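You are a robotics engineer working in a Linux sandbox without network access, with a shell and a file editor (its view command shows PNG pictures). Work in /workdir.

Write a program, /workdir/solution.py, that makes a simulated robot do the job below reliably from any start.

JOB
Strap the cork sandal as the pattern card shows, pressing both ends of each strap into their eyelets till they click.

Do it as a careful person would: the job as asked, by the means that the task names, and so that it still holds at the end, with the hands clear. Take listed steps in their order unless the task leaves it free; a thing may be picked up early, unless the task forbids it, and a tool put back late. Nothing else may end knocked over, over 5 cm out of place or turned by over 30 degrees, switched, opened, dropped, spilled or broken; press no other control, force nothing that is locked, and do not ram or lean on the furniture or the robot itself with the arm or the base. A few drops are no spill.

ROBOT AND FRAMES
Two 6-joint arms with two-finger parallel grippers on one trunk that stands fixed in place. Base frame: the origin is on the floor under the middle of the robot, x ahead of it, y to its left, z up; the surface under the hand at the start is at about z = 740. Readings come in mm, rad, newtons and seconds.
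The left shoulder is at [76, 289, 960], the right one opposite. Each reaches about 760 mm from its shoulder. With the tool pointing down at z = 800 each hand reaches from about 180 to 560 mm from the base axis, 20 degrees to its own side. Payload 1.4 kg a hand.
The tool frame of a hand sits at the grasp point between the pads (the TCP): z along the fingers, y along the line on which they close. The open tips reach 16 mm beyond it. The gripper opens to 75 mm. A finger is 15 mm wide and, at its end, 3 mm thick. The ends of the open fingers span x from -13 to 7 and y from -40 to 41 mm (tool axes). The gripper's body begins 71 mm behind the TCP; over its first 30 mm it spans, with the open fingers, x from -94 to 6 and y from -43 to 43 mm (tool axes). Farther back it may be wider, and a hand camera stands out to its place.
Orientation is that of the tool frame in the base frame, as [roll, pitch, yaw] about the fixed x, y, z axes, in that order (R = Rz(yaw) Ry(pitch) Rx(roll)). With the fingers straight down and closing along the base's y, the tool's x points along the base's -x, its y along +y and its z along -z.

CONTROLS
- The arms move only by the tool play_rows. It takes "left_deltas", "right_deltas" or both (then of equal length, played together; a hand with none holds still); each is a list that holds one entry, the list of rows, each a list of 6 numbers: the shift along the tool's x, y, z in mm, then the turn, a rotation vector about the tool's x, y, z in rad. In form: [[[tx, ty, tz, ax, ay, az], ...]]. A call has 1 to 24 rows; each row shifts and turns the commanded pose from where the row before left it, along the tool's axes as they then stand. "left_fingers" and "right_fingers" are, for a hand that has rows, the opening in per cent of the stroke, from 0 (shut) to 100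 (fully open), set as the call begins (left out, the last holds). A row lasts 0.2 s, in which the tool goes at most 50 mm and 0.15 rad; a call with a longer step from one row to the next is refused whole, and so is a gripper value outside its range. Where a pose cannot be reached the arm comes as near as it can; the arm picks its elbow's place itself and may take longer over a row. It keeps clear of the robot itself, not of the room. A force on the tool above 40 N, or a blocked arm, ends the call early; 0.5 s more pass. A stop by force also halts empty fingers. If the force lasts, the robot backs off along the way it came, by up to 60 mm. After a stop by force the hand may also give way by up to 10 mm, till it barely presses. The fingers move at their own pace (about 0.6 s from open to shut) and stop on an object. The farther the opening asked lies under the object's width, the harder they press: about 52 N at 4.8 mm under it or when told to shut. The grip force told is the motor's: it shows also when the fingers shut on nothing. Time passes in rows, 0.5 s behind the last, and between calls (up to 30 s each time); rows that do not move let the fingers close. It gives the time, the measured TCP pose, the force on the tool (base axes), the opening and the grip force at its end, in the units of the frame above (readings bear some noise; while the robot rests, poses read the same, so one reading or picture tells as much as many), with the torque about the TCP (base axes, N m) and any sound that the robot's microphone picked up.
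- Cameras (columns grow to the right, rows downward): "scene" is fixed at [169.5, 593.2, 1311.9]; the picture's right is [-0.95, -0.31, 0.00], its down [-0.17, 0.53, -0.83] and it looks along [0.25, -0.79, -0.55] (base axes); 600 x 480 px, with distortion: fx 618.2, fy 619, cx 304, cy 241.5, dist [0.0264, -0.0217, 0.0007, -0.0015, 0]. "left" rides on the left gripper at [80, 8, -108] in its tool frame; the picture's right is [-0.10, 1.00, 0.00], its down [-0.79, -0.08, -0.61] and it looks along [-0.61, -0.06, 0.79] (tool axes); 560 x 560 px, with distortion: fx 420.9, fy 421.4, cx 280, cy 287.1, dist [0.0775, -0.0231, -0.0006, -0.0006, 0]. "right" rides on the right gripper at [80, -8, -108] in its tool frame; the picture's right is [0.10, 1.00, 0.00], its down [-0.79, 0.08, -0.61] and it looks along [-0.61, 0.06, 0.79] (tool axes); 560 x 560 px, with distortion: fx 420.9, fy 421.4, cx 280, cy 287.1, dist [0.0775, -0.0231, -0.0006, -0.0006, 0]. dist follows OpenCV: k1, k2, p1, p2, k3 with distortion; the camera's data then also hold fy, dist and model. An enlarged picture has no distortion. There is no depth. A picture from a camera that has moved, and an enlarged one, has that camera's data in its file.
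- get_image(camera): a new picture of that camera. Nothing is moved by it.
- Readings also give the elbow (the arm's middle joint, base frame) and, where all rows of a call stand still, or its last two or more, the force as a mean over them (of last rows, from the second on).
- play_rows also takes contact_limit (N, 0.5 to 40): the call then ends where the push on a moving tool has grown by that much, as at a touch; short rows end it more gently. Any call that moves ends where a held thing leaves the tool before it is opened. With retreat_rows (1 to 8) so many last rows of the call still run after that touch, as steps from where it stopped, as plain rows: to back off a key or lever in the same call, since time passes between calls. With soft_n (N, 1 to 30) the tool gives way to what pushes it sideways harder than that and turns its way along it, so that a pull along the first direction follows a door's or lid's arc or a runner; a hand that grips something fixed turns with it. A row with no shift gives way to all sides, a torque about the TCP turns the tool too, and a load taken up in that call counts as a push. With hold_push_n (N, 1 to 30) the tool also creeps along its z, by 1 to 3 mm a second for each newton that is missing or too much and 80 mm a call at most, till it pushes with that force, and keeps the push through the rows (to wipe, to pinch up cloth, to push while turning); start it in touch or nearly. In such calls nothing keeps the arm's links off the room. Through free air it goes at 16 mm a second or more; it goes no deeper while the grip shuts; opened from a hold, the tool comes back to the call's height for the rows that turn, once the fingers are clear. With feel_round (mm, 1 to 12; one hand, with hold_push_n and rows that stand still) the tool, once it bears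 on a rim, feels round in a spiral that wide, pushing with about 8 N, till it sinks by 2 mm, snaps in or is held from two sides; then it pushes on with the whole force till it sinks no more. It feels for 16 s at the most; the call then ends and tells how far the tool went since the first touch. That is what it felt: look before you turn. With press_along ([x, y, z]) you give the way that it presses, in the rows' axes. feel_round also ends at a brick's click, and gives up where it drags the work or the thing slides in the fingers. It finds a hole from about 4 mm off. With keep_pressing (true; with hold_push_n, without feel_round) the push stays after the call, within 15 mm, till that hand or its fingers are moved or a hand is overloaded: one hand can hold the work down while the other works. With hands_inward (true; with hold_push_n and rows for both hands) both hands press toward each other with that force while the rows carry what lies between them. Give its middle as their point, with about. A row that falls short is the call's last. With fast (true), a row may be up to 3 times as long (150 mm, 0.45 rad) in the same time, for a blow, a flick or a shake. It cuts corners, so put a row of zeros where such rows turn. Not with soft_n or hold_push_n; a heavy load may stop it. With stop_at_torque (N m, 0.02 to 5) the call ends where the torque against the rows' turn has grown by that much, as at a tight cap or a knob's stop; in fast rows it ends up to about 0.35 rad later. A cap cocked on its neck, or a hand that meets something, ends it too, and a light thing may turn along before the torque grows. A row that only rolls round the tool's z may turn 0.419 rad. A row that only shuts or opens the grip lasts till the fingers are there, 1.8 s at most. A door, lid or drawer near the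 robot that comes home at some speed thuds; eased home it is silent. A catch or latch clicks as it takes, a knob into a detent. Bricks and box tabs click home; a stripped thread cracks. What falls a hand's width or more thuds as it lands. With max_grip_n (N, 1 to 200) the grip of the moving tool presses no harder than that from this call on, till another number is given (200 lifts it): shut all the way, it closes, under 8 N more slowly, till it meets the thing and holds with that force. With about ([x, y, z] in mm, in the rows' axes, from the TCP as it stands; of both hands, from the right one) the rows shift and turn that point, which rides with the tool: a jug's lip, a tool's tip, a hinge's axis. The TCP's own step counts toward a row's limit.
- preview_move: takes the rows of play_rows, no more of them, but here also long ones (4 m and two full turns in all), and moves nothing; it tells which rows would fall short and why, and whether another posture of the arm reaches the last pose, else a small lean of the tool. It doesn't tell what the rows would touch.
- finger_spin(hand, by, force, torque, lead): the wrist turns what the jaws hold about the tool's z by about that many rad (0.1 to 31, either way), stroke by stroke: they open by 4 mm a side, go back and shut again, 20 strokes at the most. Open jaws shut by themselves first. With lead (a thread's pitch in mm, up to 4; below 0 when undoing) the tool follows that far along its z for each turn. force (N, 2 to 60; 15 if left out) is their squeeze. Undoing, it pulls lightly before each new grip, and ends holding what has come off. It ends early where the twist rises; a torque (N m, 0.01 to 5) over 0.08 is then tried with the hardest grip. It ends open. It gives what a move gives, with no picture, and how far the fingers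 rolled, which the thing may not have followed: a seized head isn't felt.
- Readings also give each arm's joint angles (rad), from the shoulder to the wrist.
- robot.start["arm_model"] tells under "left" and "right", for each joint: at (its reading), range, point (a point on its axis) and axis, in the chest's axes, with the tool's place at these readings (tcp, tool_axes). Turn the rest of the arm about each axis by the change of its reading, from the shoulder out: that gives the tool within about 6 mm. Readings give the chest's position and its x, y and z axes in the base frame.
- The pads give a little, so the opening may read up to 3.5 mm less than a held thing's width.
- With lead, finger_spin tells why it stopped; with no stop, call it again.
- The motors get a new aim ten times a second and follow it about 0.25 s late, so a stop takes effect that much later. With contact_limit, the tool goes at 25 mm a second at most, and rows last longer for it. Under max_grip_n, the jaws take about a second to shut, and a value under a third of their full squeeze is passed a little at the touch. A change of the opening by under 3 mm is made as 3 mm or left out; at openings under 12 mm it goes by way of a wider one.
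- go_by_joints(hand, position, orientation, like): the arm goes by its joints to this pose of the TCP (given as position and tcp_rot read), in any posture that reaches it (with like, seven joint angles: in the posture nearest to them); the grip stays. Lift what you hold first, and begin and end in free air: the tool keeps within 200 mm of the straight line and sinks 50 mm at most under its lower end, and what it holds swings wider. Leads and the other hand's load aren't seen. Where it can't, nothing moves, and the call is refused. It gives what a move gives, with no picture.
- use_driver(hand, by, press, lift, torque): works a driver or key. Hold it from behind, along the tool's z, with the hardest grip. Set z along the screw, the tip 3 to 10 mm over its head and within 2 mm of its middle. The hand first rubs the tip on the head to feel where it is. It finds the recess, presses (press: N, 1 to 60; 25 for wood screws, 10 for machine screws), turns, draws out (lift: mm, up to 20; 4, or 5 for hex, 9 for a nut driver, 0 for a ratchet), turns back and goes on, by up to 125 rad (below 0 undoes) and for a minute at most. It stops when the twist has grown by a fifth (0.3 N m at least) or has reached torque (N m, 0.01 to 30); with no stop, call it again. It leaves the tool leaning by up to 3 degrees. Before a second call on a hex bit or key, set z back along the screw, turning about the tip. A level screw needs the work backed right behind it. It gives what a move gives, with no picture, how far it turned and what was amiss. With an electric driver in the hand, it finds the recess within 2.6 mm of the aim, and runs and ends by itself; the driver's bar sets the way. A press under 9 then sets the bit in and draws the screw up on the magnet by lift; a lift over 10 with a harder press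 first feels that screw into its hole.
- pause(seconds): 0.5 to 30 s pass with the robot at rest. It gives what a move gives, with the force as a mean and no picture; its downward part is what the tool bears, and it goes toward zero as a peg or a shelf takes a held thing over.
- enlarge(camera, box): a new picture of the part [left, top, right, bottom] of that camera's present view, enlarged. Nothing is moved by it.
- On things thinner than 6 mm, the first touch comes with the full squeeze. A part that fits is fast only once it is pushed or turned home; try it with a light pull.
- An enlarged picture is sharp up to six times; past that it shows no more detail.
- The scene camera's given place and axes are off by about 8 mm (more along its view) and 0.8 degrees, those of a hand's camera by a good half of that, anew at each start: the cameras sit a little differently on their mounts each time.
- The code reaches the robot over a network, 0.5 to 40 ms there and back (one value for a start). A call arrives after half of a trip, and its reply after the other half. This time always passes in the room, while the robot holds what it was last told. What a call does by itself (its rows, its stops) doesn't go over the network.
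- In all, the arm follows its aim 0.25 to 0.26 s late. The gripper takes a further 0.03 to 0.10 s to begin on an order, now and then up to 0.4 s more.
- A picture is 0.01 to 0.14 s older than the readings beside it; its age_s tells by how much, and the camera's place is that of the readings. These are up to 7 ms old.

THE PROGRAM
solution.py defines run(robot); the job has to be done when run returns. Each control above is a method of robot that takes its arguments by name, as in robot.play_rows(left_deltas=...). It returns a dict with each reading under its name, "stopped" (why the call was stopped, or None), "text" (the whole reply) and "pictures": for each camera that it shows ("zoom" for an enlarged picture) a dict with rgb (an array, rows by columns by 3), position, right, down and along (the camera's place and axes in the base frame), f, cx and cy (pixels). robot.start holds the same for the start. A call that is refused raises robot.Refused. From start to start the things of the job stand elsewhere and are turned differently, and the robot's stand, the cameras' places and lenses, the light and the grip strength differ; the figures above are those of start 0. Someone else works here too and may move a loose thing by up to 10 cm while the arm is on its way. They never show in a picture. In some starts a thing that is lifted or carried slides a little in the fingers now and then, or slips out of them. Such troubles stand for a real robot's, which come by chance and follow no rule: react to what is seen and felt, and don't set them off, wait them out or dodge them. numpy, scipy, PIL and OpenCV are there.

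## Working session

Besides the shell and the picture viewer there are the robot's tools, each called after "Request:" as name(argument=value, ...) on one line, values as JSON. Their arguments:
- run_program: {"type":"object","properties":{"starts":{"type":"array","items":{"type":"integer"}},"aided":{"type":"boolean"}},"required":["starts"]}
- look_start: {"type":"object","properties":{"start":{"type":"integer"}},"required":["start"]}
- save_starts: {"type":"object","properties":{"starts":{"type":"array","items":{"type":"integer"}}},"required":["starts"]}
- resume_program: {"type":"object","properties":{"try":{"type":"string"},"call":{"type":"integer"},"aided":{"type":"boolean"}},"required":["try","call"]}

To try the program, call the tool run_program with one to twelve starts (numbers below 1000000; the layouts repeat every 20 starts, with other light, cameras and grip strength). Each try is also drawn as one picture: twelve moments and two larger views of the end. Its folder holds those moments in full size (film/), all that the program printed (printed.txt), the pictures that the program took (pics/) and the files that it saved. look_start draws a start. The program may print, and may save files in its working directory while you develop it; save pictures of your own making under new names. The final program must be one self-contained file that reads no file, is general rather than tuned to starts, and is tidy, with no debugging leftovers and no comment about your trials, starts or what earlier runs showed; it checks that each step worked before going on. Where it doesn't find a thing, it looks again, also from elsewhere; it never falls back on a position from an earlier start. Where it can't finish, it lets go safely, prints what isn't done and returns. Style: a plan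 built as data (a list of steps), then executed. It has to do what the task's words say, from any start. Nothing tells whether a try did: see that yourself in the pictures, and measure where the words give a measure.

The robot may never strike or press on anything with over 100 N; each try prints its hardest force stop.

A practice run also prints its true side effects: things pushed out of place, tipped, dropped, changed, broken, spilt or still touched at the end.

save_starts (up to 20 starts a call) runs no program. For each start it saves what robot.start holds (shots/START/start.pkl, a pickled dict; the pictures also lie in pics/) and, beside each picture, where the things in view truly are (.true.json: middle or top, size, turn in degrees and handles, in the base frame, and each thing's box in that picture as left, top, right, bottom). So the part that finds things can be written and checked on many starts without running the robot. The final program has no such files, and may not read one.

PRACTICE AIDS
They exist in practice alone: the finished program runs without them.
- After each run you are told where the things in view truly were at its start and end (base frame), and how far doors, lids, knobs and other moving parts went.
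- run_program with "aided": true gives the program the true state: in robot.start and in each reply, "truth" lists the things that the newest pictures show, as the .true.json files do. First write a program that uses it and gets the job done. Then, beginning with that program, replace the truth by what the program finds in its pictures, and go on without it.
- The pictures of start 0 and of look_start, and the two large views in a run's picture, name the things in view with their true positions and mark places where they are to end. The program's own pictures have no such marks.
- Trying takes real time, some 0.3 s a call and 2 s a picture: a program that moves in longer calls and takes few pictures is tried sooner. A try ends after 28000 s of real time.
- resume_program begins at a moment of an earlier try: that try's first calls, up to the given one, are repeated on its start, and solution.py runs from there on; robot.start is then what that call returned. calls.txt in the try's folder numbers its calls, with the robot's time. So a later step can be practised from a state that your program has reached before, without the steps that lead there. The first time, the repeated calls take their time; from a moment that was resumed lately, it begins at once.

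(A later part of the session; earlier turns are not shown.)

```bash
cd /workdir; ls runs | tail -5; wc -l dev/src/*; cat dev/b.sh; cat dev/src/a_head.py dev/src/b_view.py
```

```text
029_start9
030_start0
030_start2
030_start9
031_start9
  195 dev/src/a_head.py
  128 dev/src/b_view.py
  226 dev/src/c_see.py
  234 dev/src/d_rig.py
   36 dev/src/dbg.py
  207 dev/src/e_cal.py
  190 dev/src/f_take.py
  238 dev/src/g_press.py
   54 dev/src/h_run.py
   17 dev/src/x1.py
   22 dev/src/x2.py
   20 dev/src/x3.py
   29 dev/src/x4.py
 1596 total
#!/bin/bash
cd /workdir/dev/src; cat [a-h]_*.py > ../core.py; if [ $# -gt 0 ]; then cat ../core.py dbg.py "$@" > ../../solution.py; else cp ../core.py ../../solution.py; fi; python3 -m py_compile ../../solution.py; wc -l ../../solution.py
"""Straps a cork sandal as its pattern card shows.

Each hand first learns from pictures of the sole where its camera and fingertips truly are. Then, strap
by strap, one hand picks an end off the table and turns it pin down, the other takes the end that now
hangs free, and each presses its pin into an eyelet until it snaps.

Lengths are in mm and angles, where not said otherwise, in degrees. Poses are 4 x 4 matrices in the sole's
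frame: origin in the middle of its top face, x to the toe, y to the left, z up.
"""
import collections
import itertools

import cv2
import numpy as np
from scipy.interpolate import CubicSpline
from scipy.ndimage import gaussian_filter1d, map_coordinates
from scipy.optimize import least_squares
from scipy.spatial.transform import Rotation

# The pattern card: each strap's colour and eyelets (row 1 is at the toe). A strap is first sought on the side named first.
PATTERN = [("red", "2R", "1L"), ("white", "2L", "1R"), ("green", "3R", "3L"), ("black", "4L", "4R")]
COLOUR = {name: colour for colour, *names in PATTERN for name in names}
PARTNER = {a: b for _, *names in PATTERN for a, b in (names, names[::-1])}

# The straps: length from end to end, and how far the free end hangs below one that is held pin down.
STRAP_LENGTH = {"red": 158, "white": 176, "green": 196, "black": 221}
STRAP_DROP = {"red": 30, "white": 56, "green": 77, "black": 103}

# The sole: its eyelets, and the y of its two edges at stations that lie closer towards heel and toe.
EYELETS = {name: np.array([x, y, 0.0]) for name, (x, y) in {
    "1L": (73.8, 34.1), "1R": (73.8, -30.8), "2L": (29.5, 31.1), "2R": (29.5, -34.1),
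    "3L": (-14.8, 16.0), "3R": (-14.8, -25.7), "4L": (-68.9, 19.9), "4R": (-68.9, -22.1)}.items()}
SOLE_LENGTH = 246.0
SOLE_EDGES = [
    [8.6, 13.1, 20.1, 25.5, 29.2, 31.1, 30.6, 29.1, 27.2, 26.3, 31.4,
     38.4, 43.9, 45.3, 44.8, 42.0, 37.0, 31.1, 24.5, 17.0, 12.8],
    [-9.6, -14.7, -22.0, -27.4, -31.1, -33.0, -32.6, -33.0, -34.9, -36.0, -39.5,
     -43.2, -45.2, -44.0, -41.5, -37.1, -30.7, -23.8, -16.4, -8.9, -3.2]]
RING_TOP = 0.5           # the height of an eyelet's ring
RING_BANDS = [2.8, 3.7, 5.6, 6.5, 8.0]    # outer radii of its hole, liner, face and rim, and of the cork round it
TABLE = -32.0            # the table's height below the sole's top
TABLE_IN_BASE = 740.0    # and above the floor
JIG = np.array([[[-138, -59, -99], [138, 59, -23]], [[-14, -57, -99], [62, 57, -9]], [[-14, -46, -99], [134, 46, 0]],
                [[-134, -39, -99], [0, 39, 0]]])    # boxes round its board, its side blocks and the sole's two halves

# A strap's brass end, with the origin in its middle and z to the pin's tip: (z, radius) of its two parts.
PIN = [(13, 1.6), (12.3, 2.25), (3, 2.25)]
BARREL = [(3, 5.6), (2.6, 6), (-9, 6), (-13, 3.5)]
PIN_TIP = np.array([0, 0, 13.0])
HOME = 3.0               # the height of an end's middle once it has snapped in

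UP = np.array([0.0, 0.0, 1.0])


class Trouble(Exception):
    """A step did not work."""


# ---------------------------------------------------------------------------------------------- geometry

def unit(v):
    return v / np.linalg.norm(v, axis=-1, keepdims=True)


def turn(vector):
    return cv2.Rodrigues(np.array(vector, float))[0]


def rotvec(matrix):
    return Rotation.from_matrix(matrix).as_rotvec()


def pose(rotation=np.eye(3), position=(0, 0, 0)):
    matrix = np.eye(4)
    matrix[:3, :3], matrix[:3, 3] = rotation, position
    return matrix


def inverse(frame):
    return pose(frame[:3, :3].T, -frame[:3, :3].T @ frame[:3, 3])


def apply(frame, points):
    return np.asarray(points, float) @ frame[:3, :3].T + frame[:3, 3]


def shifted(frame, shift):
    return pose(position=shift) @ frame


def twist(x):
    """The pose for a shift x[:3] and a turn x[3:6] (rad)."""
    return pose(turn(x[3:6]), x[:3])


def difference(a, b):
    """Shift and turn (rad) from pose a to pose b, in a's axes."""
    step = inverse(a) @ b
    return np.r_[step[:3, 3], rotvec(step[:3, :3])]


def angle_about(axis, a, b):
    """The turn (rad) about an axis that brings direction a to direction b."""
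    return np.arctan2(axis @ np.cross(a, b), a @ b - (a @ axis) * (b @ axis))


def level(heading):
    return np.array([np.cos(np.radians(heading)), np.sin(np.radians(heading)), 0.0])


def heading_of(v):
    return np.degrees(np.arctan2(v[1], v[0]))


def facing(heading, tilt, roll=0.0):
    """Tool axes with the camera opposite to the heading; a tilt below 0 points the fingers towards it."""
    heading, tilt, roll = np.radians([heading, tilt, roll])
    return turn(heading * UP) @ np.diag([-1.0, 1, -1]) @ turn([0, tilt, 0]) @ turn([roll, 0, 0])


def pointing(axis, position):
    """A pose whose z is the given direction and whose y is level."""
    axis = unit(axis)
    side = level(heading_of(axis) + 90)
    return pose(np.c_[np.cross(side, axis), side, axis], position)


def degrees_between(a, b):
    return np.degrees(np.arccos(np.clip(unit(a) @ unit(b), -1, 1)))


def placing(rotation, tool_point, target):
    """The tool pose with these axes that brings a point of the tool to the target."""
    return pose(rotation, target - rotation @ np.asarray(tool_point, float))


class Chain:
    """Kinematics of an arm as its motors read it: a turntable, three pitch joints, a yaw and a roll joint."""

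    def __init__(self, start, side):
        model = start["arm_model"][side]
        chest = pose(np.array(start["chest axes"], float).T, start["chest position"])
        used = [i for i, (low, high) in enumerate(model["range"]) if high > low]
        self.rest = np.array(model["at"])[used]
        self.limits = np.array(model["range"])[used]
        self.points = apply(chest, np.array(model["point"])[used])
        self.axes = unit(np.array(model["axis"])[used] @ chest[:3, :3].T)
        self.tool = chest @ pose(Rotation.from_matrix(np.array(model["tool_axes"]).T).as_matrix(), model["tcp"])
        self.wrist = self.points[5] + self.axes[5] * ((self.points[4] - self.points[5]) @ self.axes[5])

    def forward(self, q):
        """The tool's pose in the base frame, and a point on and the direction of each joint's axis."""
        frame, points, axes = np.eye(4), [], []
        for point, axis, angle in zip(self.points, self.axes, q - self.rest):
            points.append(apply(frame, point))
            axes.append(frame[:3, :3] @ axis)
            rotation = turn(axis * angle)
            frame = frame @ pose(rotation, point - rotation @ point)
        return frame @ self.tool, np.array(points), np.array(axes)

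    def jacobian(self, q):
        """Tool shift (m) and turn (rad) for each joint's turn (rad)."""
        tool, points, axes = self.forward(q)
        return np.vstack([np.cross(axes, tool[:3, 3] - points).T / 1000, axes.T])

    def solve(self, target):
        """The joint angles for a tool pose, or None if the arm is too short for it."""
        (foot, shoulder, elbow, forearm, _, _), (upright, pitch, _, _, yaw, roll) = self.points, self.axes
        motion = target @ inverse(self.tool)
        wrist = apply(motion, self.wrist)
        swing = angle_about(upright, self.wrist - foot, wrist - foot)
        back = turn(-swing * upright)
        wrist, rotation = foot + back @ (wrist - foot), back @ motion[:3, :3]
        aim = rotation @ roll
        sense = np.sign(np.cross(yaw, roll) @ pitch)
        veer = sense * (np.arcsin(np.clip(aim @ pitch, -1, 1)) - np.arcsin(roll @ pitch))
        dip = angle_about(pitch, turn(veer * yaw) @ roll, aim)
        spin = rotvec((turn(dip * pitch) @ turn(veer * yaw)).T @ rotation) @ roll
        span = wrist - turn(dip * pitch) @ (self.wrist - forearm) - shoulder
        upper, lower = elbow - shoulder, forearm - elbow
        cosine = (span @ span - upper @ upper - lower @ lower) / (2 * np.linalg.norm(upper) * np.linalg.norm(lower))
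        if abs(cosine) > 1:
            return None
        bend = np.arccos(cosine) - angle_about(pitch, upper, lower)
        lift = angle_about(pitch, upper + turn(bend * pitch) @ lower, span)
        q = self.rest + [swing, lift, bend, dip - lift - bend, veer, spin]
        middle = self.limits.mean(axis=1)
        return (q - middle + np.pi) % (2 * np.pi) - np.pi + middle

    def margin(self, q):
        """How far (rad) a posture keeps from the joint limits and from a stretched elbow."""
        if q is None:
            return -1.0
        stretched = self.rest[2] - angle_about(self.axes[1], *np.diff(self.points[1:4], axis=0))
        return min((q - self.limits[:, 0]).min(), (self.limits[:, 1] - q).min(), (q[2] - stretched) / 3)


# ------------------------------------------------------------------------------------------------ vision

class View:
    """A picture and the pose of its camera (axes: right, down, along)."""

    def __init__(self, picture, frame):
        self.rgb = picture["rgb"].astype(np.float32)
        self.frame = frame
        self.focal = np.array([picture["f"], picture.get("fy", picture["f"])])
        self.centre = np.array([picture["cx"], picture["cy"]])
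        self.dist = picture.get("dist", np.zeros(5))

    def project(self, points, frame=None):
        local = apply(inverse(self.frame if frame is None else frame), points)
        x, y = np.moveaxis(local[..., :2] / np.maximum(local[..., 2:], 1.0), -1, 0)
        k1, k2, p1, p2, k3 = self.dist
        r = np.minimum(x * x + y * y, 1.5)
        gain = 1 + r * (k1 + r * (k2 + r * k3))
        return self.centre + self.focal * np.stack([x * gain + 2 * p1 * x * y + p2 * (r + 2 * x * x),
                                                    y * gain + 2 * p2 * x * y + p1 * (r + 2 * y * y)], axis=-1)

    def rays(self, pixels):
        """The directions in which pixels look."""
        lens = np.array([[self.focal[0], 0, self.centre[0]], [0, self.focal[1], self.centre[1]], [0, 0, 1]])
        flat = cv2.undistortPoints(np.array(pixels, float).reshape(-1, 1, 2), lens, np.array(self.dist, float))[:, 0]
        return unit(np.c_[flat, np.ones(len(flat))]) @ self.frame[:3, :3].T

    def scale(self, point):
        """Pixels per mm at a point."""
        return self.focal[0] / apply(inverse(self.frame), point)[2]

    def shows(self, points, border=2):
        pixels = self.project(points)
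        return ((pixels > border) & (pixels < np.array(self.rgb.shape[1::-1]) - 1 - border)).all(axis=-1)

    def plan(self, xs, ys, z):
        """The picture laid on a level plane (rows go with x, columns with y), and where it has data."""
        points = np.stack(np.broadcast_arrays(xs[:, None], ys[None, :], z), axis=-1)
        pixels = self.project(points).astype(np.float32)
        return cv2.remap(self.rgb, pixels, None, cv2.INTER_LINEAR), self.shows(points)


def sample(image, pixels):
    return map_coordinates(image, [pixels[..., 1], pixels[..., 0]], order=1, cval=np.nan)


def sole_outline(count=150):
    """Evenly spaced points round the sole's top face, and their outward normals."""
    stations, fine = np.linspace(0, np.pi, len(SOLE_EDGES[0])), np.linspace(0, np.pi, 200)
    left, right = (np.c_[-SOLE_LENGTH / 2 * np.cos(fine), CubicSpline(stations, edge)(fine), 0 * fine]
                   for edge in SOLE_EDGES)
    loop = np.vstack([left, right[::-1], left[:1]])
    run = np.r_[0, np.cumsum(np.linalg.norm(np.diff(loop, axis=0), axis=1))]
    points = np.stack([np.interp(np.linspace(0, run[-1], count, endpoint=False), run, c) for c in loop.T], axis=1)
    return points, unit(np.cross(UP, np.roll(points, -1, axis=0) - np.roll(points, 1, axis=0)))


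OUTLINE, OUTWARD = sole_outline()


def cork(rgb):
    """A channel in which the cork stands out from jig, table and fingers."""
    return rgb[..., 0] - 0.5 * rgb[..., 2]


def search_sole(view, reach, turns):
    """Finds the outline within reach of the origin, a little stretched if need be; gives the camera's pose."""
    step, half = 2.0, 72
    span = np.arange(-half - int(reach / step), half + int(reach / step) + 1) * step
    image, known = view.plan(span, span, 0.0)
    image = cv2.GaussianBlur(cork(image), (0, 0), 1.0)
    slope = np.stack(np.gradient(image), axis=-1)
    slope *= (cv2.erode(known.astype(np.uint8), np.ones((7, 7))) / (np.linalg.norm(slope, axis=-1) + 4))[..., None]
    best = (-np.inf, None)
    for angle, long, wide in itertools.product(turns, (0.88, 0.94, 1, 1.06, 1.12), (0.92, 1, 1.08)):
        shape = turn(np.radians(angle) * UP) @ np.diag([long, wide, 1])
        points = OUTLINE @ shape.T
        stencil = np.zeros((2 * half + 1, 2 * half + 1, 2), np.float32)
        stencil[tuple(np.rint(points[:, :2] / step).astype(int).T + half)] = -(OUTWARD @ shape.T)[:, :2]
        _, score, _, (column, row) = cv2.minMaxLoc(cv2.matchTemplate(slope.astype(np.float32), stencil, cv2.TM_CCORR))
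        if score > best[0]:
            best = (score, points + [span[row + half], span[column + half], 0], angle)
    _, points, angle = best
    pixels = view.project(points)
    guess = inverse(pose(turn(np.radians(angle) * UP), points.mean(axis=0) - OUTLINE.mean(axis=0))) @ view.frame

    def misfit(x):
        return np.r_[(view.project(OUTLINE, twist(x) @ guess) - pixels).ravel(), x[:3] / 3, x[3:] * 100]

    return twist(least_squares(misfit, np.zeros(6)).x) @ guess


def slopes(image, pixels, normals, offsets):
    """How fast an image's value grows (per pixel) along lines through the pixels."""
    profiles = sample(image, pixels[:, None] + normals[:, None] * offsets[:, None])
    return gaussian_filter1d(profiles, 2, axis=1, order=1, mode="nearest") / (offsets[1] - offsets[0])


def strongest(responses, offsets):
    """Where along each line the response peaks, and how high; 0 where it has no peak or leaves the picture."""
    whole, responses = np.isfinite(responses).all(axis=1), np.nan_to_num(responses)
    peak = np.clip(responses.argmax(axis=1), 1, len(offsets) - 2)
    before, top, after = (responses[np.arange(len(peak)), peak + k] for k in (-1, 0, 1))
    between = np.clip((after - before) / (2 * (2 * top - before - after) + 1e-9), -1, 1)
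    return offsets[peak] + between * (offsets[1] - offsets[0]), top * whole * (top >= np.maximum(before, after))


def fit_sole(view, frame):
    """Fits the camera's pose to the sole's edge. Gives it and the share of the edge that fits."""
    image = cv2.GaussianBlur(cork(view.rgb), (0, 0), 0.6)
    for reach in (10, 6, 4, 3):
        pixels = view.project(OUTLINE, frame)
        normal = unit(np.roll(pixels, -1, axis=0) - np.roll(pixels, 1, axis=0)) @ [[0, 1], [-1, 0]]
        normal *= np.sign(np.sum(normal * (view.project(OUTLINE + OUTWARD, frame) - pixels), axis=1))[:, None]
        offsets = np.arange(-reach, reach + 0.01, 0.25)
        place, strength = strongest(-slopes(image, pixels, normal, offsets), offsets)
        edge, seen = pixels + normal * place[:, None], strength > 4
        if seen.sum() < 30:
            return frame, 0.0

        def misfit(x):
            return np.sum((view.project(OUTLINE, frame @ twist(x)) - edge) * normal, axis=1)[seen]

        fit = least_squares(misfit, np.zeros(6), loss="cauchy", f_scale=reach / 7, x_scale=[1] * 3 + [0.005] * 3)
        frame = frame @ twist(fit.x)
    return frame, np.sum(np.abs(fit.fun) < 0.7) / len(OUTLINE)
```

View /workdir/runs/031_start9/four.png

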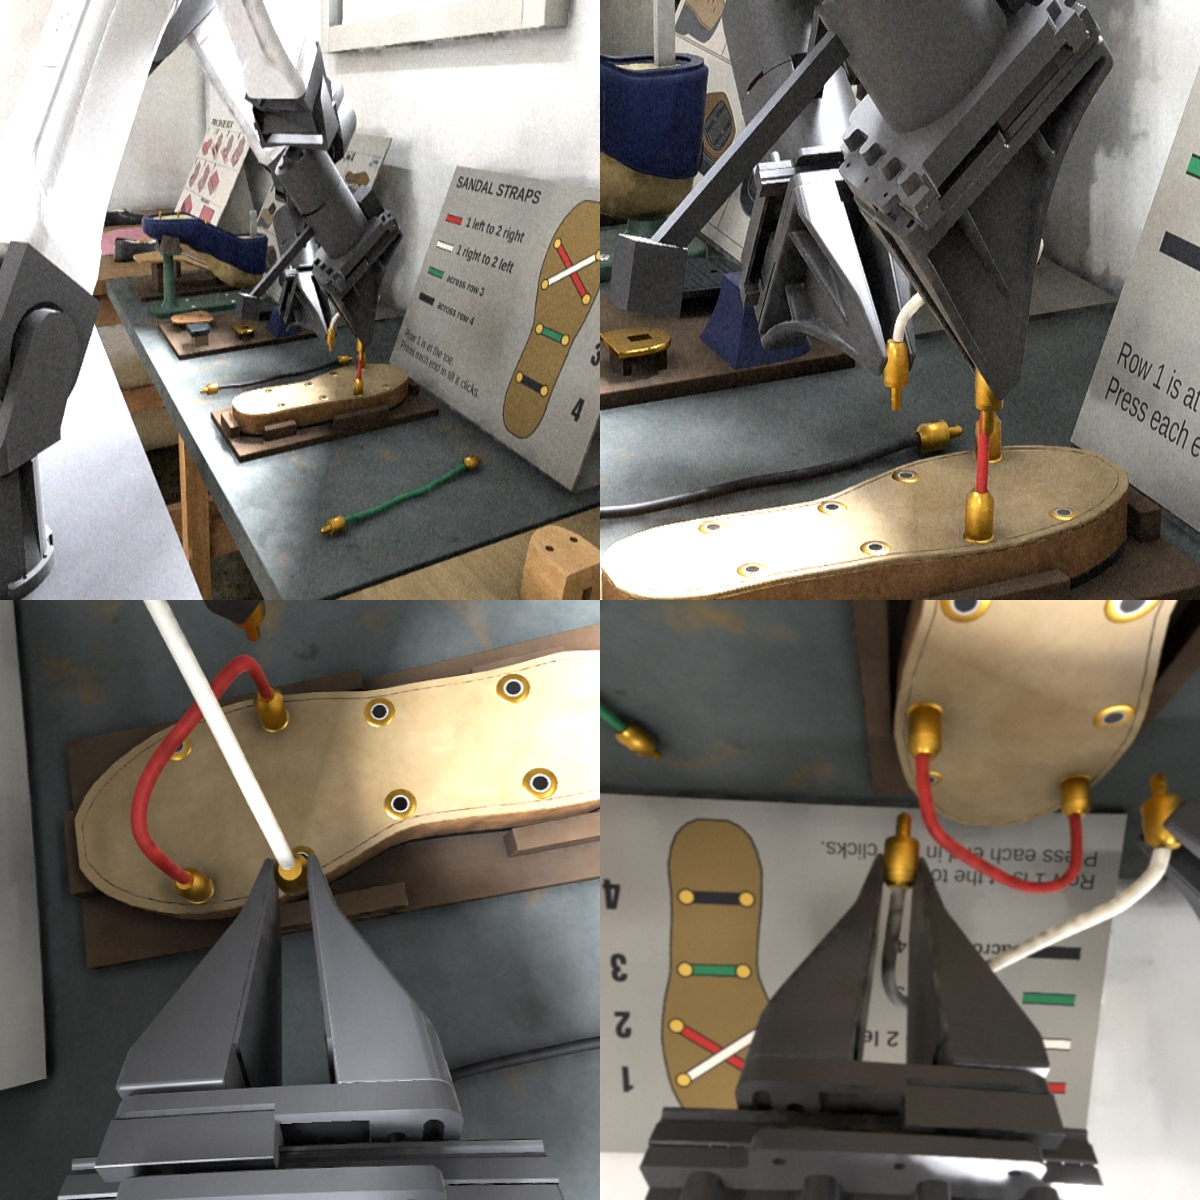

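```bash
cd /workdir; cat dev/src/c_see.py dev/src/d_rig.py
```

```text
def brass(rgb):
    """How yellow a colour is: about 0.75 on brass, 0.3 on cork and 0 on the table, the straps and the fingers."""
    return np.maximum(rgb[..., :2].min(axis=-1) - rgb[..., 2], 0) / (rgb[..., 1] + 10)


def find_fingertip(view, tip):
    """The pixel of a finger's inner tip corner, seen against the cork, or None."""
    scale, (column, row) = view.scale(tip), view.project(tip)
    smooth = cv2.GaussianBlur(view.rgb, (0, 0), 1.5)
    warmth = (smooth[..., 0] - smooth[..., 2]) / (smooth[..., 0] + smooth[..., 2] + 20)
    behind = np.median(warmth[:max(int(row - 6 * scale), 10)])
    finger = np.percentile(warmth[int(row + 6 * scale):], 5)
    grey = cv2.morphologyEx(np.uint8(warmth < 0.6 * behind + 0.4 * finger), cv2.MORPH_OPEN, np.ones((5, 5)))
    _, labels = cv2.connectedComponents(grey)
    if behind - finger < 0.05 or not labels[-1].any():
        return None
    mask = labels == np.bincount(labels[-1][labels[-1] > 0]).argmax()
    top = mask.any(axis=1).argmax()
    if abs(top - row) > 8 * scale:
        return None
    near, far = (np.flatnonzero(mask[int(top + depth * scale)]) for depth in (1.0, 4.0))
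    inner = near[0] if tip[1] > 0 else near[-1]
    if abs(inner - column) > 10 * scale or not 1.5 < len(near) / scale < 4.5 or len(far) / scale > 7.5:
        return None
    return np.array([inner, top], float)


def find_ring(view, place, reach, hides):
    """Where an empty eyelet near a place seems to lie, or None: glare changes its colours, but not its circles."""
    if not view.shows(place):
        return None
    pitch, half = 0.2, 42
    span = np.arange(-half - int(reach / pitch), half + int(reach / pitch) + 1) * pitch
    points = np.stack(np.broadcast_arrays(place[0] + span[:, None], place[1] + span, RING_TOP), axis=-1)
    image, known = view.plan(place[0] + span, place[1] + span, RING_TOP)
    if hides:
        known &= cv2.resize(np.float32(hides(view, points[::5, ::5])), known.shape) < 0.1
    band = np.digitize(np.hypot(*np.mgrid[-half:half + 1, -half:half + 1]) * pitch, RING_BANDS)
    bands = [np.float32(band == index) for index in range(len(RING_BANDS))]

    def summed(values, stencil):
        return cv2.matchTemplate(np.float32(values * known), stencil, cv2.TM_CCORR)

    counts, match = np.array([summed(1, stencil) + 1 for stencil in bands]), 0
    for values, noise in (brass(image), 0.02), (image[..., 1], 2.0), (image[..., 2], 2.0):
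        values = values - values.mean()
        sums = np.array([summed(values, stencil) for stencil in bands])
        flat = sums.sum(axis=0) ** 2 / counts.sum(axis=0)
        whole = summed(values ** 2, sum(bands)) - flat + noise ** 2 * counts.sum(axis=0)
        match += ((sums ** 2 / counts).sum(axis=0) - flat) / whole / 3
    match *= counts.sum(axis=0) > 0.6 * sum(bands).sum()
    row, column = np.unravel_index(match.argmax(), match.shape)
    if match[row, column] < 0.38 or match[max(row - 1, 0):row + 2, max(column - 1, 0):column + 2].astype(bool).sum() < 9:
        return None
    return points[row + half, column + half]


def register(view, names, reach, doubt, hides=None):
    """Corrects a view's pose by the empty eyelets in it; doubt is how far it may be off (mm, rad).

    Gives the number of eyelets that fit and the covariance of the pose.
    """
    given, pivot = view.frame, pose(position=[0, 0, np.linalg.norm(view.frame[:3, 3])])
    spread, count, covariance = np.repeat(doubt, 3), 0, None
    for reach in (reach, 2):
        found = [(EYELETS[name], find_ring(view, EYELETS[name], reach, hides)) for name in names]
        found = [(place + RING_TOP * UP, view.project(seen), view.scale(seen)) for place, seen in found
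                 if seen is not None]
        if not found:
            view.frame = given
            return 0, None
        places, pixels, scales = (np.array(column) for column in zip(*found))

        def gaps(frame):
            return (view.project(places, frame) - pixels) / np.maximum(0.12 * scales, 0.25)[:, None]

        def misfit(x):
            return np.r_[gaps(given @ pivot @ twist(x * spread) @ inverse(pivot)).ravel(), x]

        x = least_squares(misfit, np.zeros(6), loss="soft_l1", f_scale=2).x
        view.frame = given @ pivot @ twist(x * spread) @ inverse(pivot)
        count = np.sum(np.linalg.norm(gaps(view.frame), axis=1) < 4)
        rates = np.array([(gaps(view.frame @ twist(1e-4 * e)) - gaps(view.frame)).ravel() * 1e4 for e in np.eye(6)])
        covariance = np.linalg.inv(rates @ rates.T + 1e-6 * np.eye(6))
    return count, covariance


def brass_spots(view):
    """The middles of the brass patches in a picture."""
    mask = np.uint8(brass(cv2.GaussianBlur(view.rgb, (0, 0), 1.0)) > 0.5)
    _, _, stats, middles = cv2.connectedComponentsWithStats(cv2.morphologyEx(mask, cv2.MORPH_CLOSE, np.ones((3, 3))))
    return middles[(stats[:, cv2.CC_STAT_AREA] > 20) & (stats[:, cv2.CC_STAT_AREA] < 4000)]


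def crossings(first, second):
    """The places at which the rays to brass patches in two views meet."""
    spots = brass_spots(first), brass_spots(second)
    if min(len(part) for part in spots) == 0:
        return []
    places, a, b = [], first.frame[:3, 3], second.frame[:3, 3]
    for u, v in itertools.product(first.rays(spots[0]), second.rays(spots[1])):
        s, t = np.linalg.lstsq(np.c_[u, -v], b - a, rcond=None)[0]
        if min(s, t) > 60 and np.linalg.norm(a + s * u - b - t * v) < 7:
            places.append((a + s * u + b + t * v) / 2)
    return places


def brassiness(view, place):
    """How surely each pixel shows brass, blurred by half a mm at a place."""
    return np.clip(cv2.GaussianBlur(brass(view.rgb), (0, 0), 0.5 * view.scale(place)) * 2.5 - 0.6, 0, 1)


def cover(view, image, middles, axes):
    """For many poses of an end: how much more brass a view shows inside its outline than just outside."""
    inside = [(z, 0) for z in (-11, -7, -3, 1, 5, 7, 9, 11)] + [(z, r) for z in (-8, -3, 1.5) for r in (-4.3, 4.3)]
    outside = [(16, 0), (-16, 0)] + [(z, side * r) for side in (1, -1)
                                     for z, r in ((-14, 6), (-8, 8), (-3, 8), (2, 8), (5.5, 4.6), (9, 4.3), (12, 4.3))]
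    lengthwise, sideways = np.array(inside + outside).T[:, :, None]
    across = unit(np.cross(axes, middles - view.frame[:3, 3]))
    points = middles[:, None] + lengthwise * axes[:, None] + sideways * across[:, None]
    values = np.nan_to_num(sample(image, view.project(points)))
    return values[:, :len(inside)].mean(axis=1) - values[:, len(inside):].mean(axis=1)


def search_end(views, place, lying):
    """The pose near a place in which an end covers the brass in the views best, and the worst view's score."""
    images = [brassiness(view, place) for view in views]
    free = np.array([1, 1, 0 if lying else 1])
    random = np.random.default_rng(0)
    middles, axes = np.tile(place, (30, 1)), random.normal(size=(30, 3)) * free
    for shift, swing in ((3, 3), (2, 0.4), (1.2, 0.25), (0.7, 0.15), (0.4, 0.08)):
        middles = np.repeat(middles, 40, axis=0) + shift * random.normal(size=(1200, 3)) * free
        axes = unit(np.repeat(axes, 40, axis=0) + swing * random.normal(size=(1200, 3)) * free)
        scores = [cover(view, image, middles, axes) for view, image in zip(views, images)]
        best = np.argsort(-np.sum(scores, axis=0))[:30]
        middles, axes, score = middles[best], axes[best], np.min(scores, axis=0)[best[0]]
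    return pointing(axes[0], middles[0]), score


def misplacement(view, end, reach):
    """The shift across the line of sight that lays an end best on the brass in a view."""
    steps = np.arange(-reach, reach + 0.1, 0.5)
    shifts = np.array(list(itertools.product(steps, steps))) @ pointing(end[:3, 3] - view.frame[:3, 3], 0)[:3, :2].T
    scores = cover(view, brassiness(view, end[:3, 3]), end[:3, 3] + shifts, np.tile(end[:3, 2], (len(shifts), 1)))
    return shifts[scores.argmax()]


def strap_colour(views, end):
    """The colour of the cord that leaves an end."""
    def colour(lengths, radii):
        points = apply(end, [(r * np.cos(a), r * np.sin(a), z) for z in lengths for r in radii for a in (0, 2, 4)])
        seen = np.vstack([np.stack([sample(view.rgb[..., c], view.project(points)) for c in range(3)], axis=-1)
                          for view in views])
        return np.nan_to_num(seen).T + 5

    (red, green, _), metal = colour(range(-22, -15), [1.0]), colour(range(-8, 2), [2.0, 4.0])
    if np.percentile(red / green, 75) > 1.6:
        return "red"
    if np.percentile(green / red, 75) > 1.35:
        return "green"
    return "white" if np.median(green) > np.median(metal[1]) else "black"


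END_PARTS = [np.array([(r * np.cos(a), r * np.sin(a), z) for z, r in part for a in np.arange(48) * np.pi / 24])
             for part in (PIN, BARREL)]


def silhouette(view, end):
    """Points of an end (in its frame) along its outline in a view, and the outline's normals there."""
    hulls = [part[cv2.convexHull(np.float32(view.project(apply(end, part))), returnPoints=False)[:, 0]]
             for part in END_PARTS]
    scale, points, normals = view.scale(end[:3, 3]), [], []
    for hull, other in zip(hulls, hulls[::-1]):
        loop = np.vstack([hull, hull[:1]])
        run = np.r_[0, np.cumsum(np.linalg.norm(np.diff(view.project(apply(end, loop)), axis=0), axis=1))]
        spaced = np.stack([np.interp(np.arange(0, run[-1], 0.7 * scale), run, c) for c in loop.T], axis=1)
        pixels, border = view.project(apply(end, spaced)), np.float32(view.project(apply(end, other)))
        normal = unit(np.roll(pixels, -1, axis=0) - np.roll(pixels, 1, axis=0)) @ [[0, 1], [-1, 0]]
        normal *= np.sign(np.sum(normal * (pixels - pixels.mean(axis=0)), axis=1))[:, None]
        outer = np.array([cv2.pointPolygonTest(border, tuple(pixel), True) < -0.6 * scale for pixel in pixels])
        points.append(spaced[outer])
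        normals.append(normal[outer])
    return np.vstack(points), np.vstack(normals)


def fit_end(views, guess, doubts, prior, hides=None, reaches=(2.5, 1.6, 1.0, 0.8)):
    """Fits an end to its outline in the views. Gives its pose and, for each view, the length of outline that fits.

    doubts: by how many mm each view may be off; prior(end): further residuals; hides(view, points): which
    points of the outline can't be seen.
    """
    def moved(x):
        return guess @ twist(np.r_[x[:5], 0])

    def slid(x, index):
        return views[index].frame @ pose(position=np.r_[x[5 + 2 * index:7 + 2 * index] * doubts[index], 0])

    scales = [view.scale(guess[:3, 3]) for view in views]
    images = [[cv2.GaussianBlur(image, (0, 0), max(0.6, 0.1 * scale))
               for image in (brass(view.rgb), np.log(view.rgb.mean(axis=-1) + 20))] for view, scale in zip(views, scales)]
    x = np.zeros(5 + 2 * len(views))
    for reach in reaches:
        edges = []
        for index, (view, image, scale) in enumerate(zip(views, images, scales)):
            points, normals = silhouette(view, moved(x))
            pixels = view.project(apply(moved(x), points), slid(x, index))
            offsets = np.arange(-1, 1.001, 0.1 / reach) * max(reach * scale, 2.5)
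            yellow, bright = (slopes(channel, pixels, normals, offsets) for channel in image)
            place, strength = strongest(np.maximum(-yellow, 0) + 0.35 * np.abs(bright), offsets)
            seen = strength * max(0.6 * scale, 2.5) > 0.1
            if hides:
                seen &= ~hides(view, apply(moved(x), points))
            edges.append((points[seen], normals[seen], (pixels + normals * place[:, None])[seen]))

        def gaps(x):
            return [np.sum((view.project(apply(moved(x), points), slid(x, index)) - edge) * normals, axis=1) / scale
                    for index, (view, scale, (points, normals, edge)) in enumerate(zip(views, scales, edges))]

        def misfit(x):
            gap, soft = np.concatenate(gaps(x)), reach / 4
            return np.r_[np.sign(gap) * np.sqrt(np.log1p((gap / soft) ** 2)) * soft / 0.3, x[5:], prior(moved(x))]

        x = least_squares(misfit, x, x_scale=np.r_[1, 1, 1, 0.1, 0.1, np.ones(len(x) - 5)], ftol=1e-4).x
    return moved(x), [0.7 * np.sum(np.abs(gap) < max(0.3, 0.7 / scale)) for gap, scale in zip(gaps(x), scales)]


# ------------------------------------------------------------------------------------------------- robot

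STROKE = 75.0
OPENING = 22.0                      # of the fingers round a barrel
TIP = np.array([7.0, 0.0, 16.0])    # midway between the fingertips' corners on the camera's side, in tool axes
HAND_BOXES = np.array([[[-94, -60, -110], [7, 60, -71]], [[-100, -55, -280], [12, 55, -110]],
                       [[7, -17, -127], [99, 17, -107]]], float)    # the gripper's body, the wrist and the camera
HAND_MARGINS = np.repeat([15, 22, 28], [18, 54, 27])    # that the robot keeps between a hand's points and the other hand
TRUNK = np.array([[-500, -500, 0], [180, 500, 865]])                  # in the base frame


def hand_points(gap):
    """Points on the outside of a hand whose fingers are gap apart, in tool axes; the fingertips come first."""
    fingers = [(x, side * (gap / 2 + thickness), z) for x, z, thickness in
               ((7, 16, 3), (-2, 16, 3), (-12, 6, 5), (7, 5, 5), (7, -6, 8), (7, -17, 10),
                (7, -30, 13), (-35, -25, 13), (-65, -50, 18))
               for side in (1, -1)]
    boxes = [point for low, high in HAND_BOXES for point in itertools.product(*np.linspace(low, high, 3).T)]
    return np.array(fingers + boxes)


def box_gap(points, low, high):
    """About how far points lie outside a box (below 0: inside)."""
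    return np.maximum(low - points, points - high).max(axis=-1)


def hand_gap(points, gap):
    """About how far points (in tool axes) lie outside a hand whose fingers are gap apart."""
    x, y, z = points[..., 0], np.abs(points[..., 1]) - gap / 2, points[..., 2]
    fingers = np.maximum.reduce([x - 7, z - 16, -71 - z, -y, y - 3 - 0.25 * (16 - z), 0.73 * (z - 16) - 0.69 * (x + 2)])
    return np.minimum.reduce([fingers] + [box_gap(points, *box) for box in HAND_BOXES])


def end_gap(points):
    """About how far points (in an end's frame) lie outside it and the first bit of its cord."""
    radius, z = np.hypot(points[..., 0], points[..., 1]), points[..., 2]
    return np.minimum(np.maximum(radius - 6, np.abs(z + 5) - 8), np.maximum(radius - 2.5, np.abs(z + 15) - 28))


def sight_lines(points, eye):
    """Samples of the lines from points to a camera, closer together near the points."""
    way = eye - points
    length = np.linalg.norm(way, axis=-1, keepdims=True)
    steps = np.minimum(np.geomspace(1, 250, 28)[:, None], length[..., None, :] - 45)
    return points[..., None, :] + steps * (way / length)[..., None, :]


def clearance(tool, gap=STROKE, card=145):
    """How far a hand keeps from table, jig, sole and card; but for the fingertips, 8 mm count as none."""
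    points = apply(tool, hand_points(gap))
    x, _, z = points.T
    gaps = np.minimum.reduce([z - TABLE + 2.5, (card - x) * 0.91 + (z - TABLE) * 0.42]
                             + [box_gap(points, *box) for box in JIG])
    return min(gaps[:12].min(), gaps[12:].min() - 8)


def given_frame(picture):
    """A camera's pose in the base frame as the robot tells it."""
    axes = np.array([picture["right"], picture["down"], picture["along"]], float).T
    return pose(Rotation.from_matrix(axes).as_matrix(), picture["position"])


class Arm:
    """An arm and its camera, with a model of how their true poses differ from what the motors read."""

    # Joint offsets (rad), sag of the joints (rad for each m of lever), the camera's mount, the sole's place.
    USUAL = np.r_[[0] * 6, [0.005, 0.003, 0.011, 0.093, 0.138], [0] * 12]
    SPREAD = np.r_[[0.04] * 6, [0.007, 0.004, 0.008, 0.04, 0.05], [5] * 3, [0.008] * 3, 25, 25, 8, 0.01, 0.01, 0.05]

    def __init__(self, rig, side):
        self.rig, self.side = rig, side
        self.sign = 1 if side == "left" else -1
        self.chain = Chain(rig.reading, side)
        self.lens = rig.reading["pictures"][side]
        self.mount = inverse(self.read_pose()) @ given_frame(self.lens)
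        self.base = np.eye(4)
        self.errors = self.USUAL
        self.sole_sights, self.tip_sights, self.calibrated = [], [], False
        self.held = None    # the pose, in the tool's frame, of the strap end between the fingers

    def read(self, name):
        return self.rig.reading[f"{self.side}_{name}"]

    def gap(self):
        return self.read("grip_width")

    def on_barrel(self):
        return 8.5 < self.gap() < 13

    def read_pose(self):
        return pose(Rotation.from_euler("xyz", self.read("tcp_rot")).as_matrix(), self.read("position"))

    def joints(self):
        q = self.chain.solve(self.read_pose())
        return np.delete(self.read("joint angles"), 2) if q is None else q

    def slack(self, q, errors):
        """How far each joint truly stands from its reading."""
        tool, points, axes = self.chain.forward(q)
        levers = np.sum(axes * np.cross(UP, apply(tool, [-20, 0, -110]) - points), axis=1) / 1000
        elbow = axes[1] @ np.cross(UP, points[2] - points[1]) / 1000
        return errors[:6] + np.r_[0, errors[6] * elbow + errors[7] * levers[1], errors[8:11] * levers[2:5], 0]

    def tool(self, q=None, errors=None):
        q, errors = self.joints() if q is None else q, self.errors if errors is None else errors
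        return twist(errors[17:]) @ self.base @ self.chain.forward(q + self.slack(q, errors))[0]

    def eye(self, errors=None):
        """The camera's pose in the tool's frame."""
        return self.mount @ twist((self.errors if errors is None else errors)[11:17])

    def end(self):
        """The pose of the held end."""
        return self.tool() @ self.held

    def solve(self, target):
        q = self.chain.solve(inverse(twist(self.errors[17:]) @ self.base) @ target)
        return None if q is None else q - self.slack(q, self.errors)

    def margin(self, target):
        return self.chain.margin(self.solve(target))

    def learn(self):
        """Fits the error model to all sights of the sole and of the fingertips."""
        def misfit(errors):
            eye = self.eye(errors)
            parts = [weight @ difference(seen, self.tool(q, errors) @ eye) for q, seen, weight in self.sole_sights]
            parts += [(view.project(point, eye) - pixel) / view.scale(point) / 0.1
                      for view, point, pixel in self.tip_sights]
            return np.concatenate(parts + [(errors - self.USUAL) / self.SPREAD])

        self.errors = least_squares(misfit, self.errors, x_scale=self.SPREAD, loss="soft_l1", f_scale=3,
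                                    ftol=1e-4).x

    def view(self):
        picture = self.rig.robot.get_image(camera=self.side)["pictures"][self.side]
        return View(picture, self.tool() @ self.eye())

    def zoom(self, point, radius):
        """An enlarged view of all that lies within a radius of a point."""
        wide = View(self.lens, self.tool() @ self.eye())
        size = np.array(wide.rgb.shape[1::-1])
        half = np.clip(radius * wide.scale(point), 47, size.min() / 2)
        middle = np.clip(wide.project(point), half, size - half)
        box = [int(v) for v in np.r_[middle - half, middle + half]]
        return View(self.rig.robot.enlarge(camera=self.side, box=box)["pictures"]["zoom"], wide.frame)

    def move(self, target, **options):
        self.rig.move({self: target}, **options)

    def fingers(self, opening, rest=4):
        """Sets the opening (mm) and waits for so many rows."""
        self.rig.play({self: np.zeros((rest, 6))}, {self: opening})


class Rig:
    """The robot and its latest readings."""

    def __init__(self, robot):
        self.robot, self.reading = robot, robot.start
        self.arms = Arm(self, "left"), Arm(self, "right")
        self.located = False
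        self.filled = set()    # the eyelets that are done
        self.snaps = 0

    def arm(self, side):
        return self.arms[side == "right"]

    def other(self, arm):
        return self.arms[arm.side == "left"]

    def holders(self):
        return [arm for arm in self.arms if arm.held is not None]

    def empty_eyelets(self):
        return [name for name in EYELETS if name not in self.filled]

    def cords(self, rule=all):
        """Points on the ends that stand on the sole, and along the arch of each strap with all (or any) of them in."""
        points = [EYELETS[name] + height * UP for name in self.filled for height in (5, 15, 25)]
        for colour, *names in PATTERN:
            if rule(name in self.filled for name in names):
                a, b = (EYELETS[name] for name in names)
                half = np.linalg.norm(b - a) / 2
                height = np.sqrt(2 * ((STRAP_LENGTH[colour] - 26) / np.pi) ** 2 - half ** 2)
                points += [(a + b) / 2 + (b - a) / 2 * np.cos(t) + (16 + height * np.sin(t)) * UP
                           for t in np.linspace(0, np.pi, 15)]
        return np.reshape(points, (-1, 3))

    def play(self, rows, openings=None):
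        for first in range(0, len(next(iter(rows.values()))), 24):
            order = {f"{arm.side}_deltas": [part[first:first + 24].tolist()] for arm, part in rows.items()}
            order.update({f"{arm.side}_fingers": 100 * gap / STROKE for arm, gap in (openings or {}).items()})
            self.reading = self.robot.play_rows(**order)
            self.snaps += any(line.startswith("heard") and "snap" in line for line in self.reading["text"].splitlines())
            for arm in self.holders():
                if not arm.on_barrel():
                    arm.held = None
                    raise Trouble(f"the end slipped from the {arm.side} hand")
            if self.reading["stopped"]:
                raise Trouble(self.reading["stopped"])

    def move(self, targets, openings=None, step=35.0, within=4.0, tries=2):
        """Brings tools to their targets together, and corrects what the soft joints leave."""
        for _ in range(tries):
            goals = {arm: arm.solve(target) for arm, target in targets.items()}
            if min(arm.chain.margin(goal) for arm, goal in goals.items()) < 0:
                raise Trouble("a pose is out of reach")
            for count in itertools.count(1):
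                rows = {arm: rows_along(arm.chain, arm.joints(), goal, count) for arm, goal in goals.items()}
                if all(np.linalg.norm(part.reshape(-1, 2, 3) / [[step], [0.12]], axis=2).max() <= 1
                       for part in rows.values()):
                    break
            self.play(rows, openings)
            left = [difference(arm.tool(), target) for arm, target in targets.items()]
            miss = max(np.linalg.norm(d[:3]) + 30 * np.linalg.norm(d[3:]) for d in left)
            if miss < within:
                break
        if miss > 12:
            raise Trouble("a hand fell short of its pose")


def rows_along(chain, start, goal, count):
    """Rows from one posture to another: in a straight line where the tool turns little, else joint by joint."""
    first = chain.forward(start)[0]
    whole = difference(first, chain.forward(goal)[0])
    shares = np.linspace(0, 1, count + 1)
    if np.linalg.norm(whole[3:]) < 0.35:
        way = [first @ twist(share * whole) for share in shares]
    else:
        way = [chain.forward(start + share * (goal - start))[0] for share in shares]
    return np.array([difference(a, b) for a, b in zip(way, way[1:])])
```

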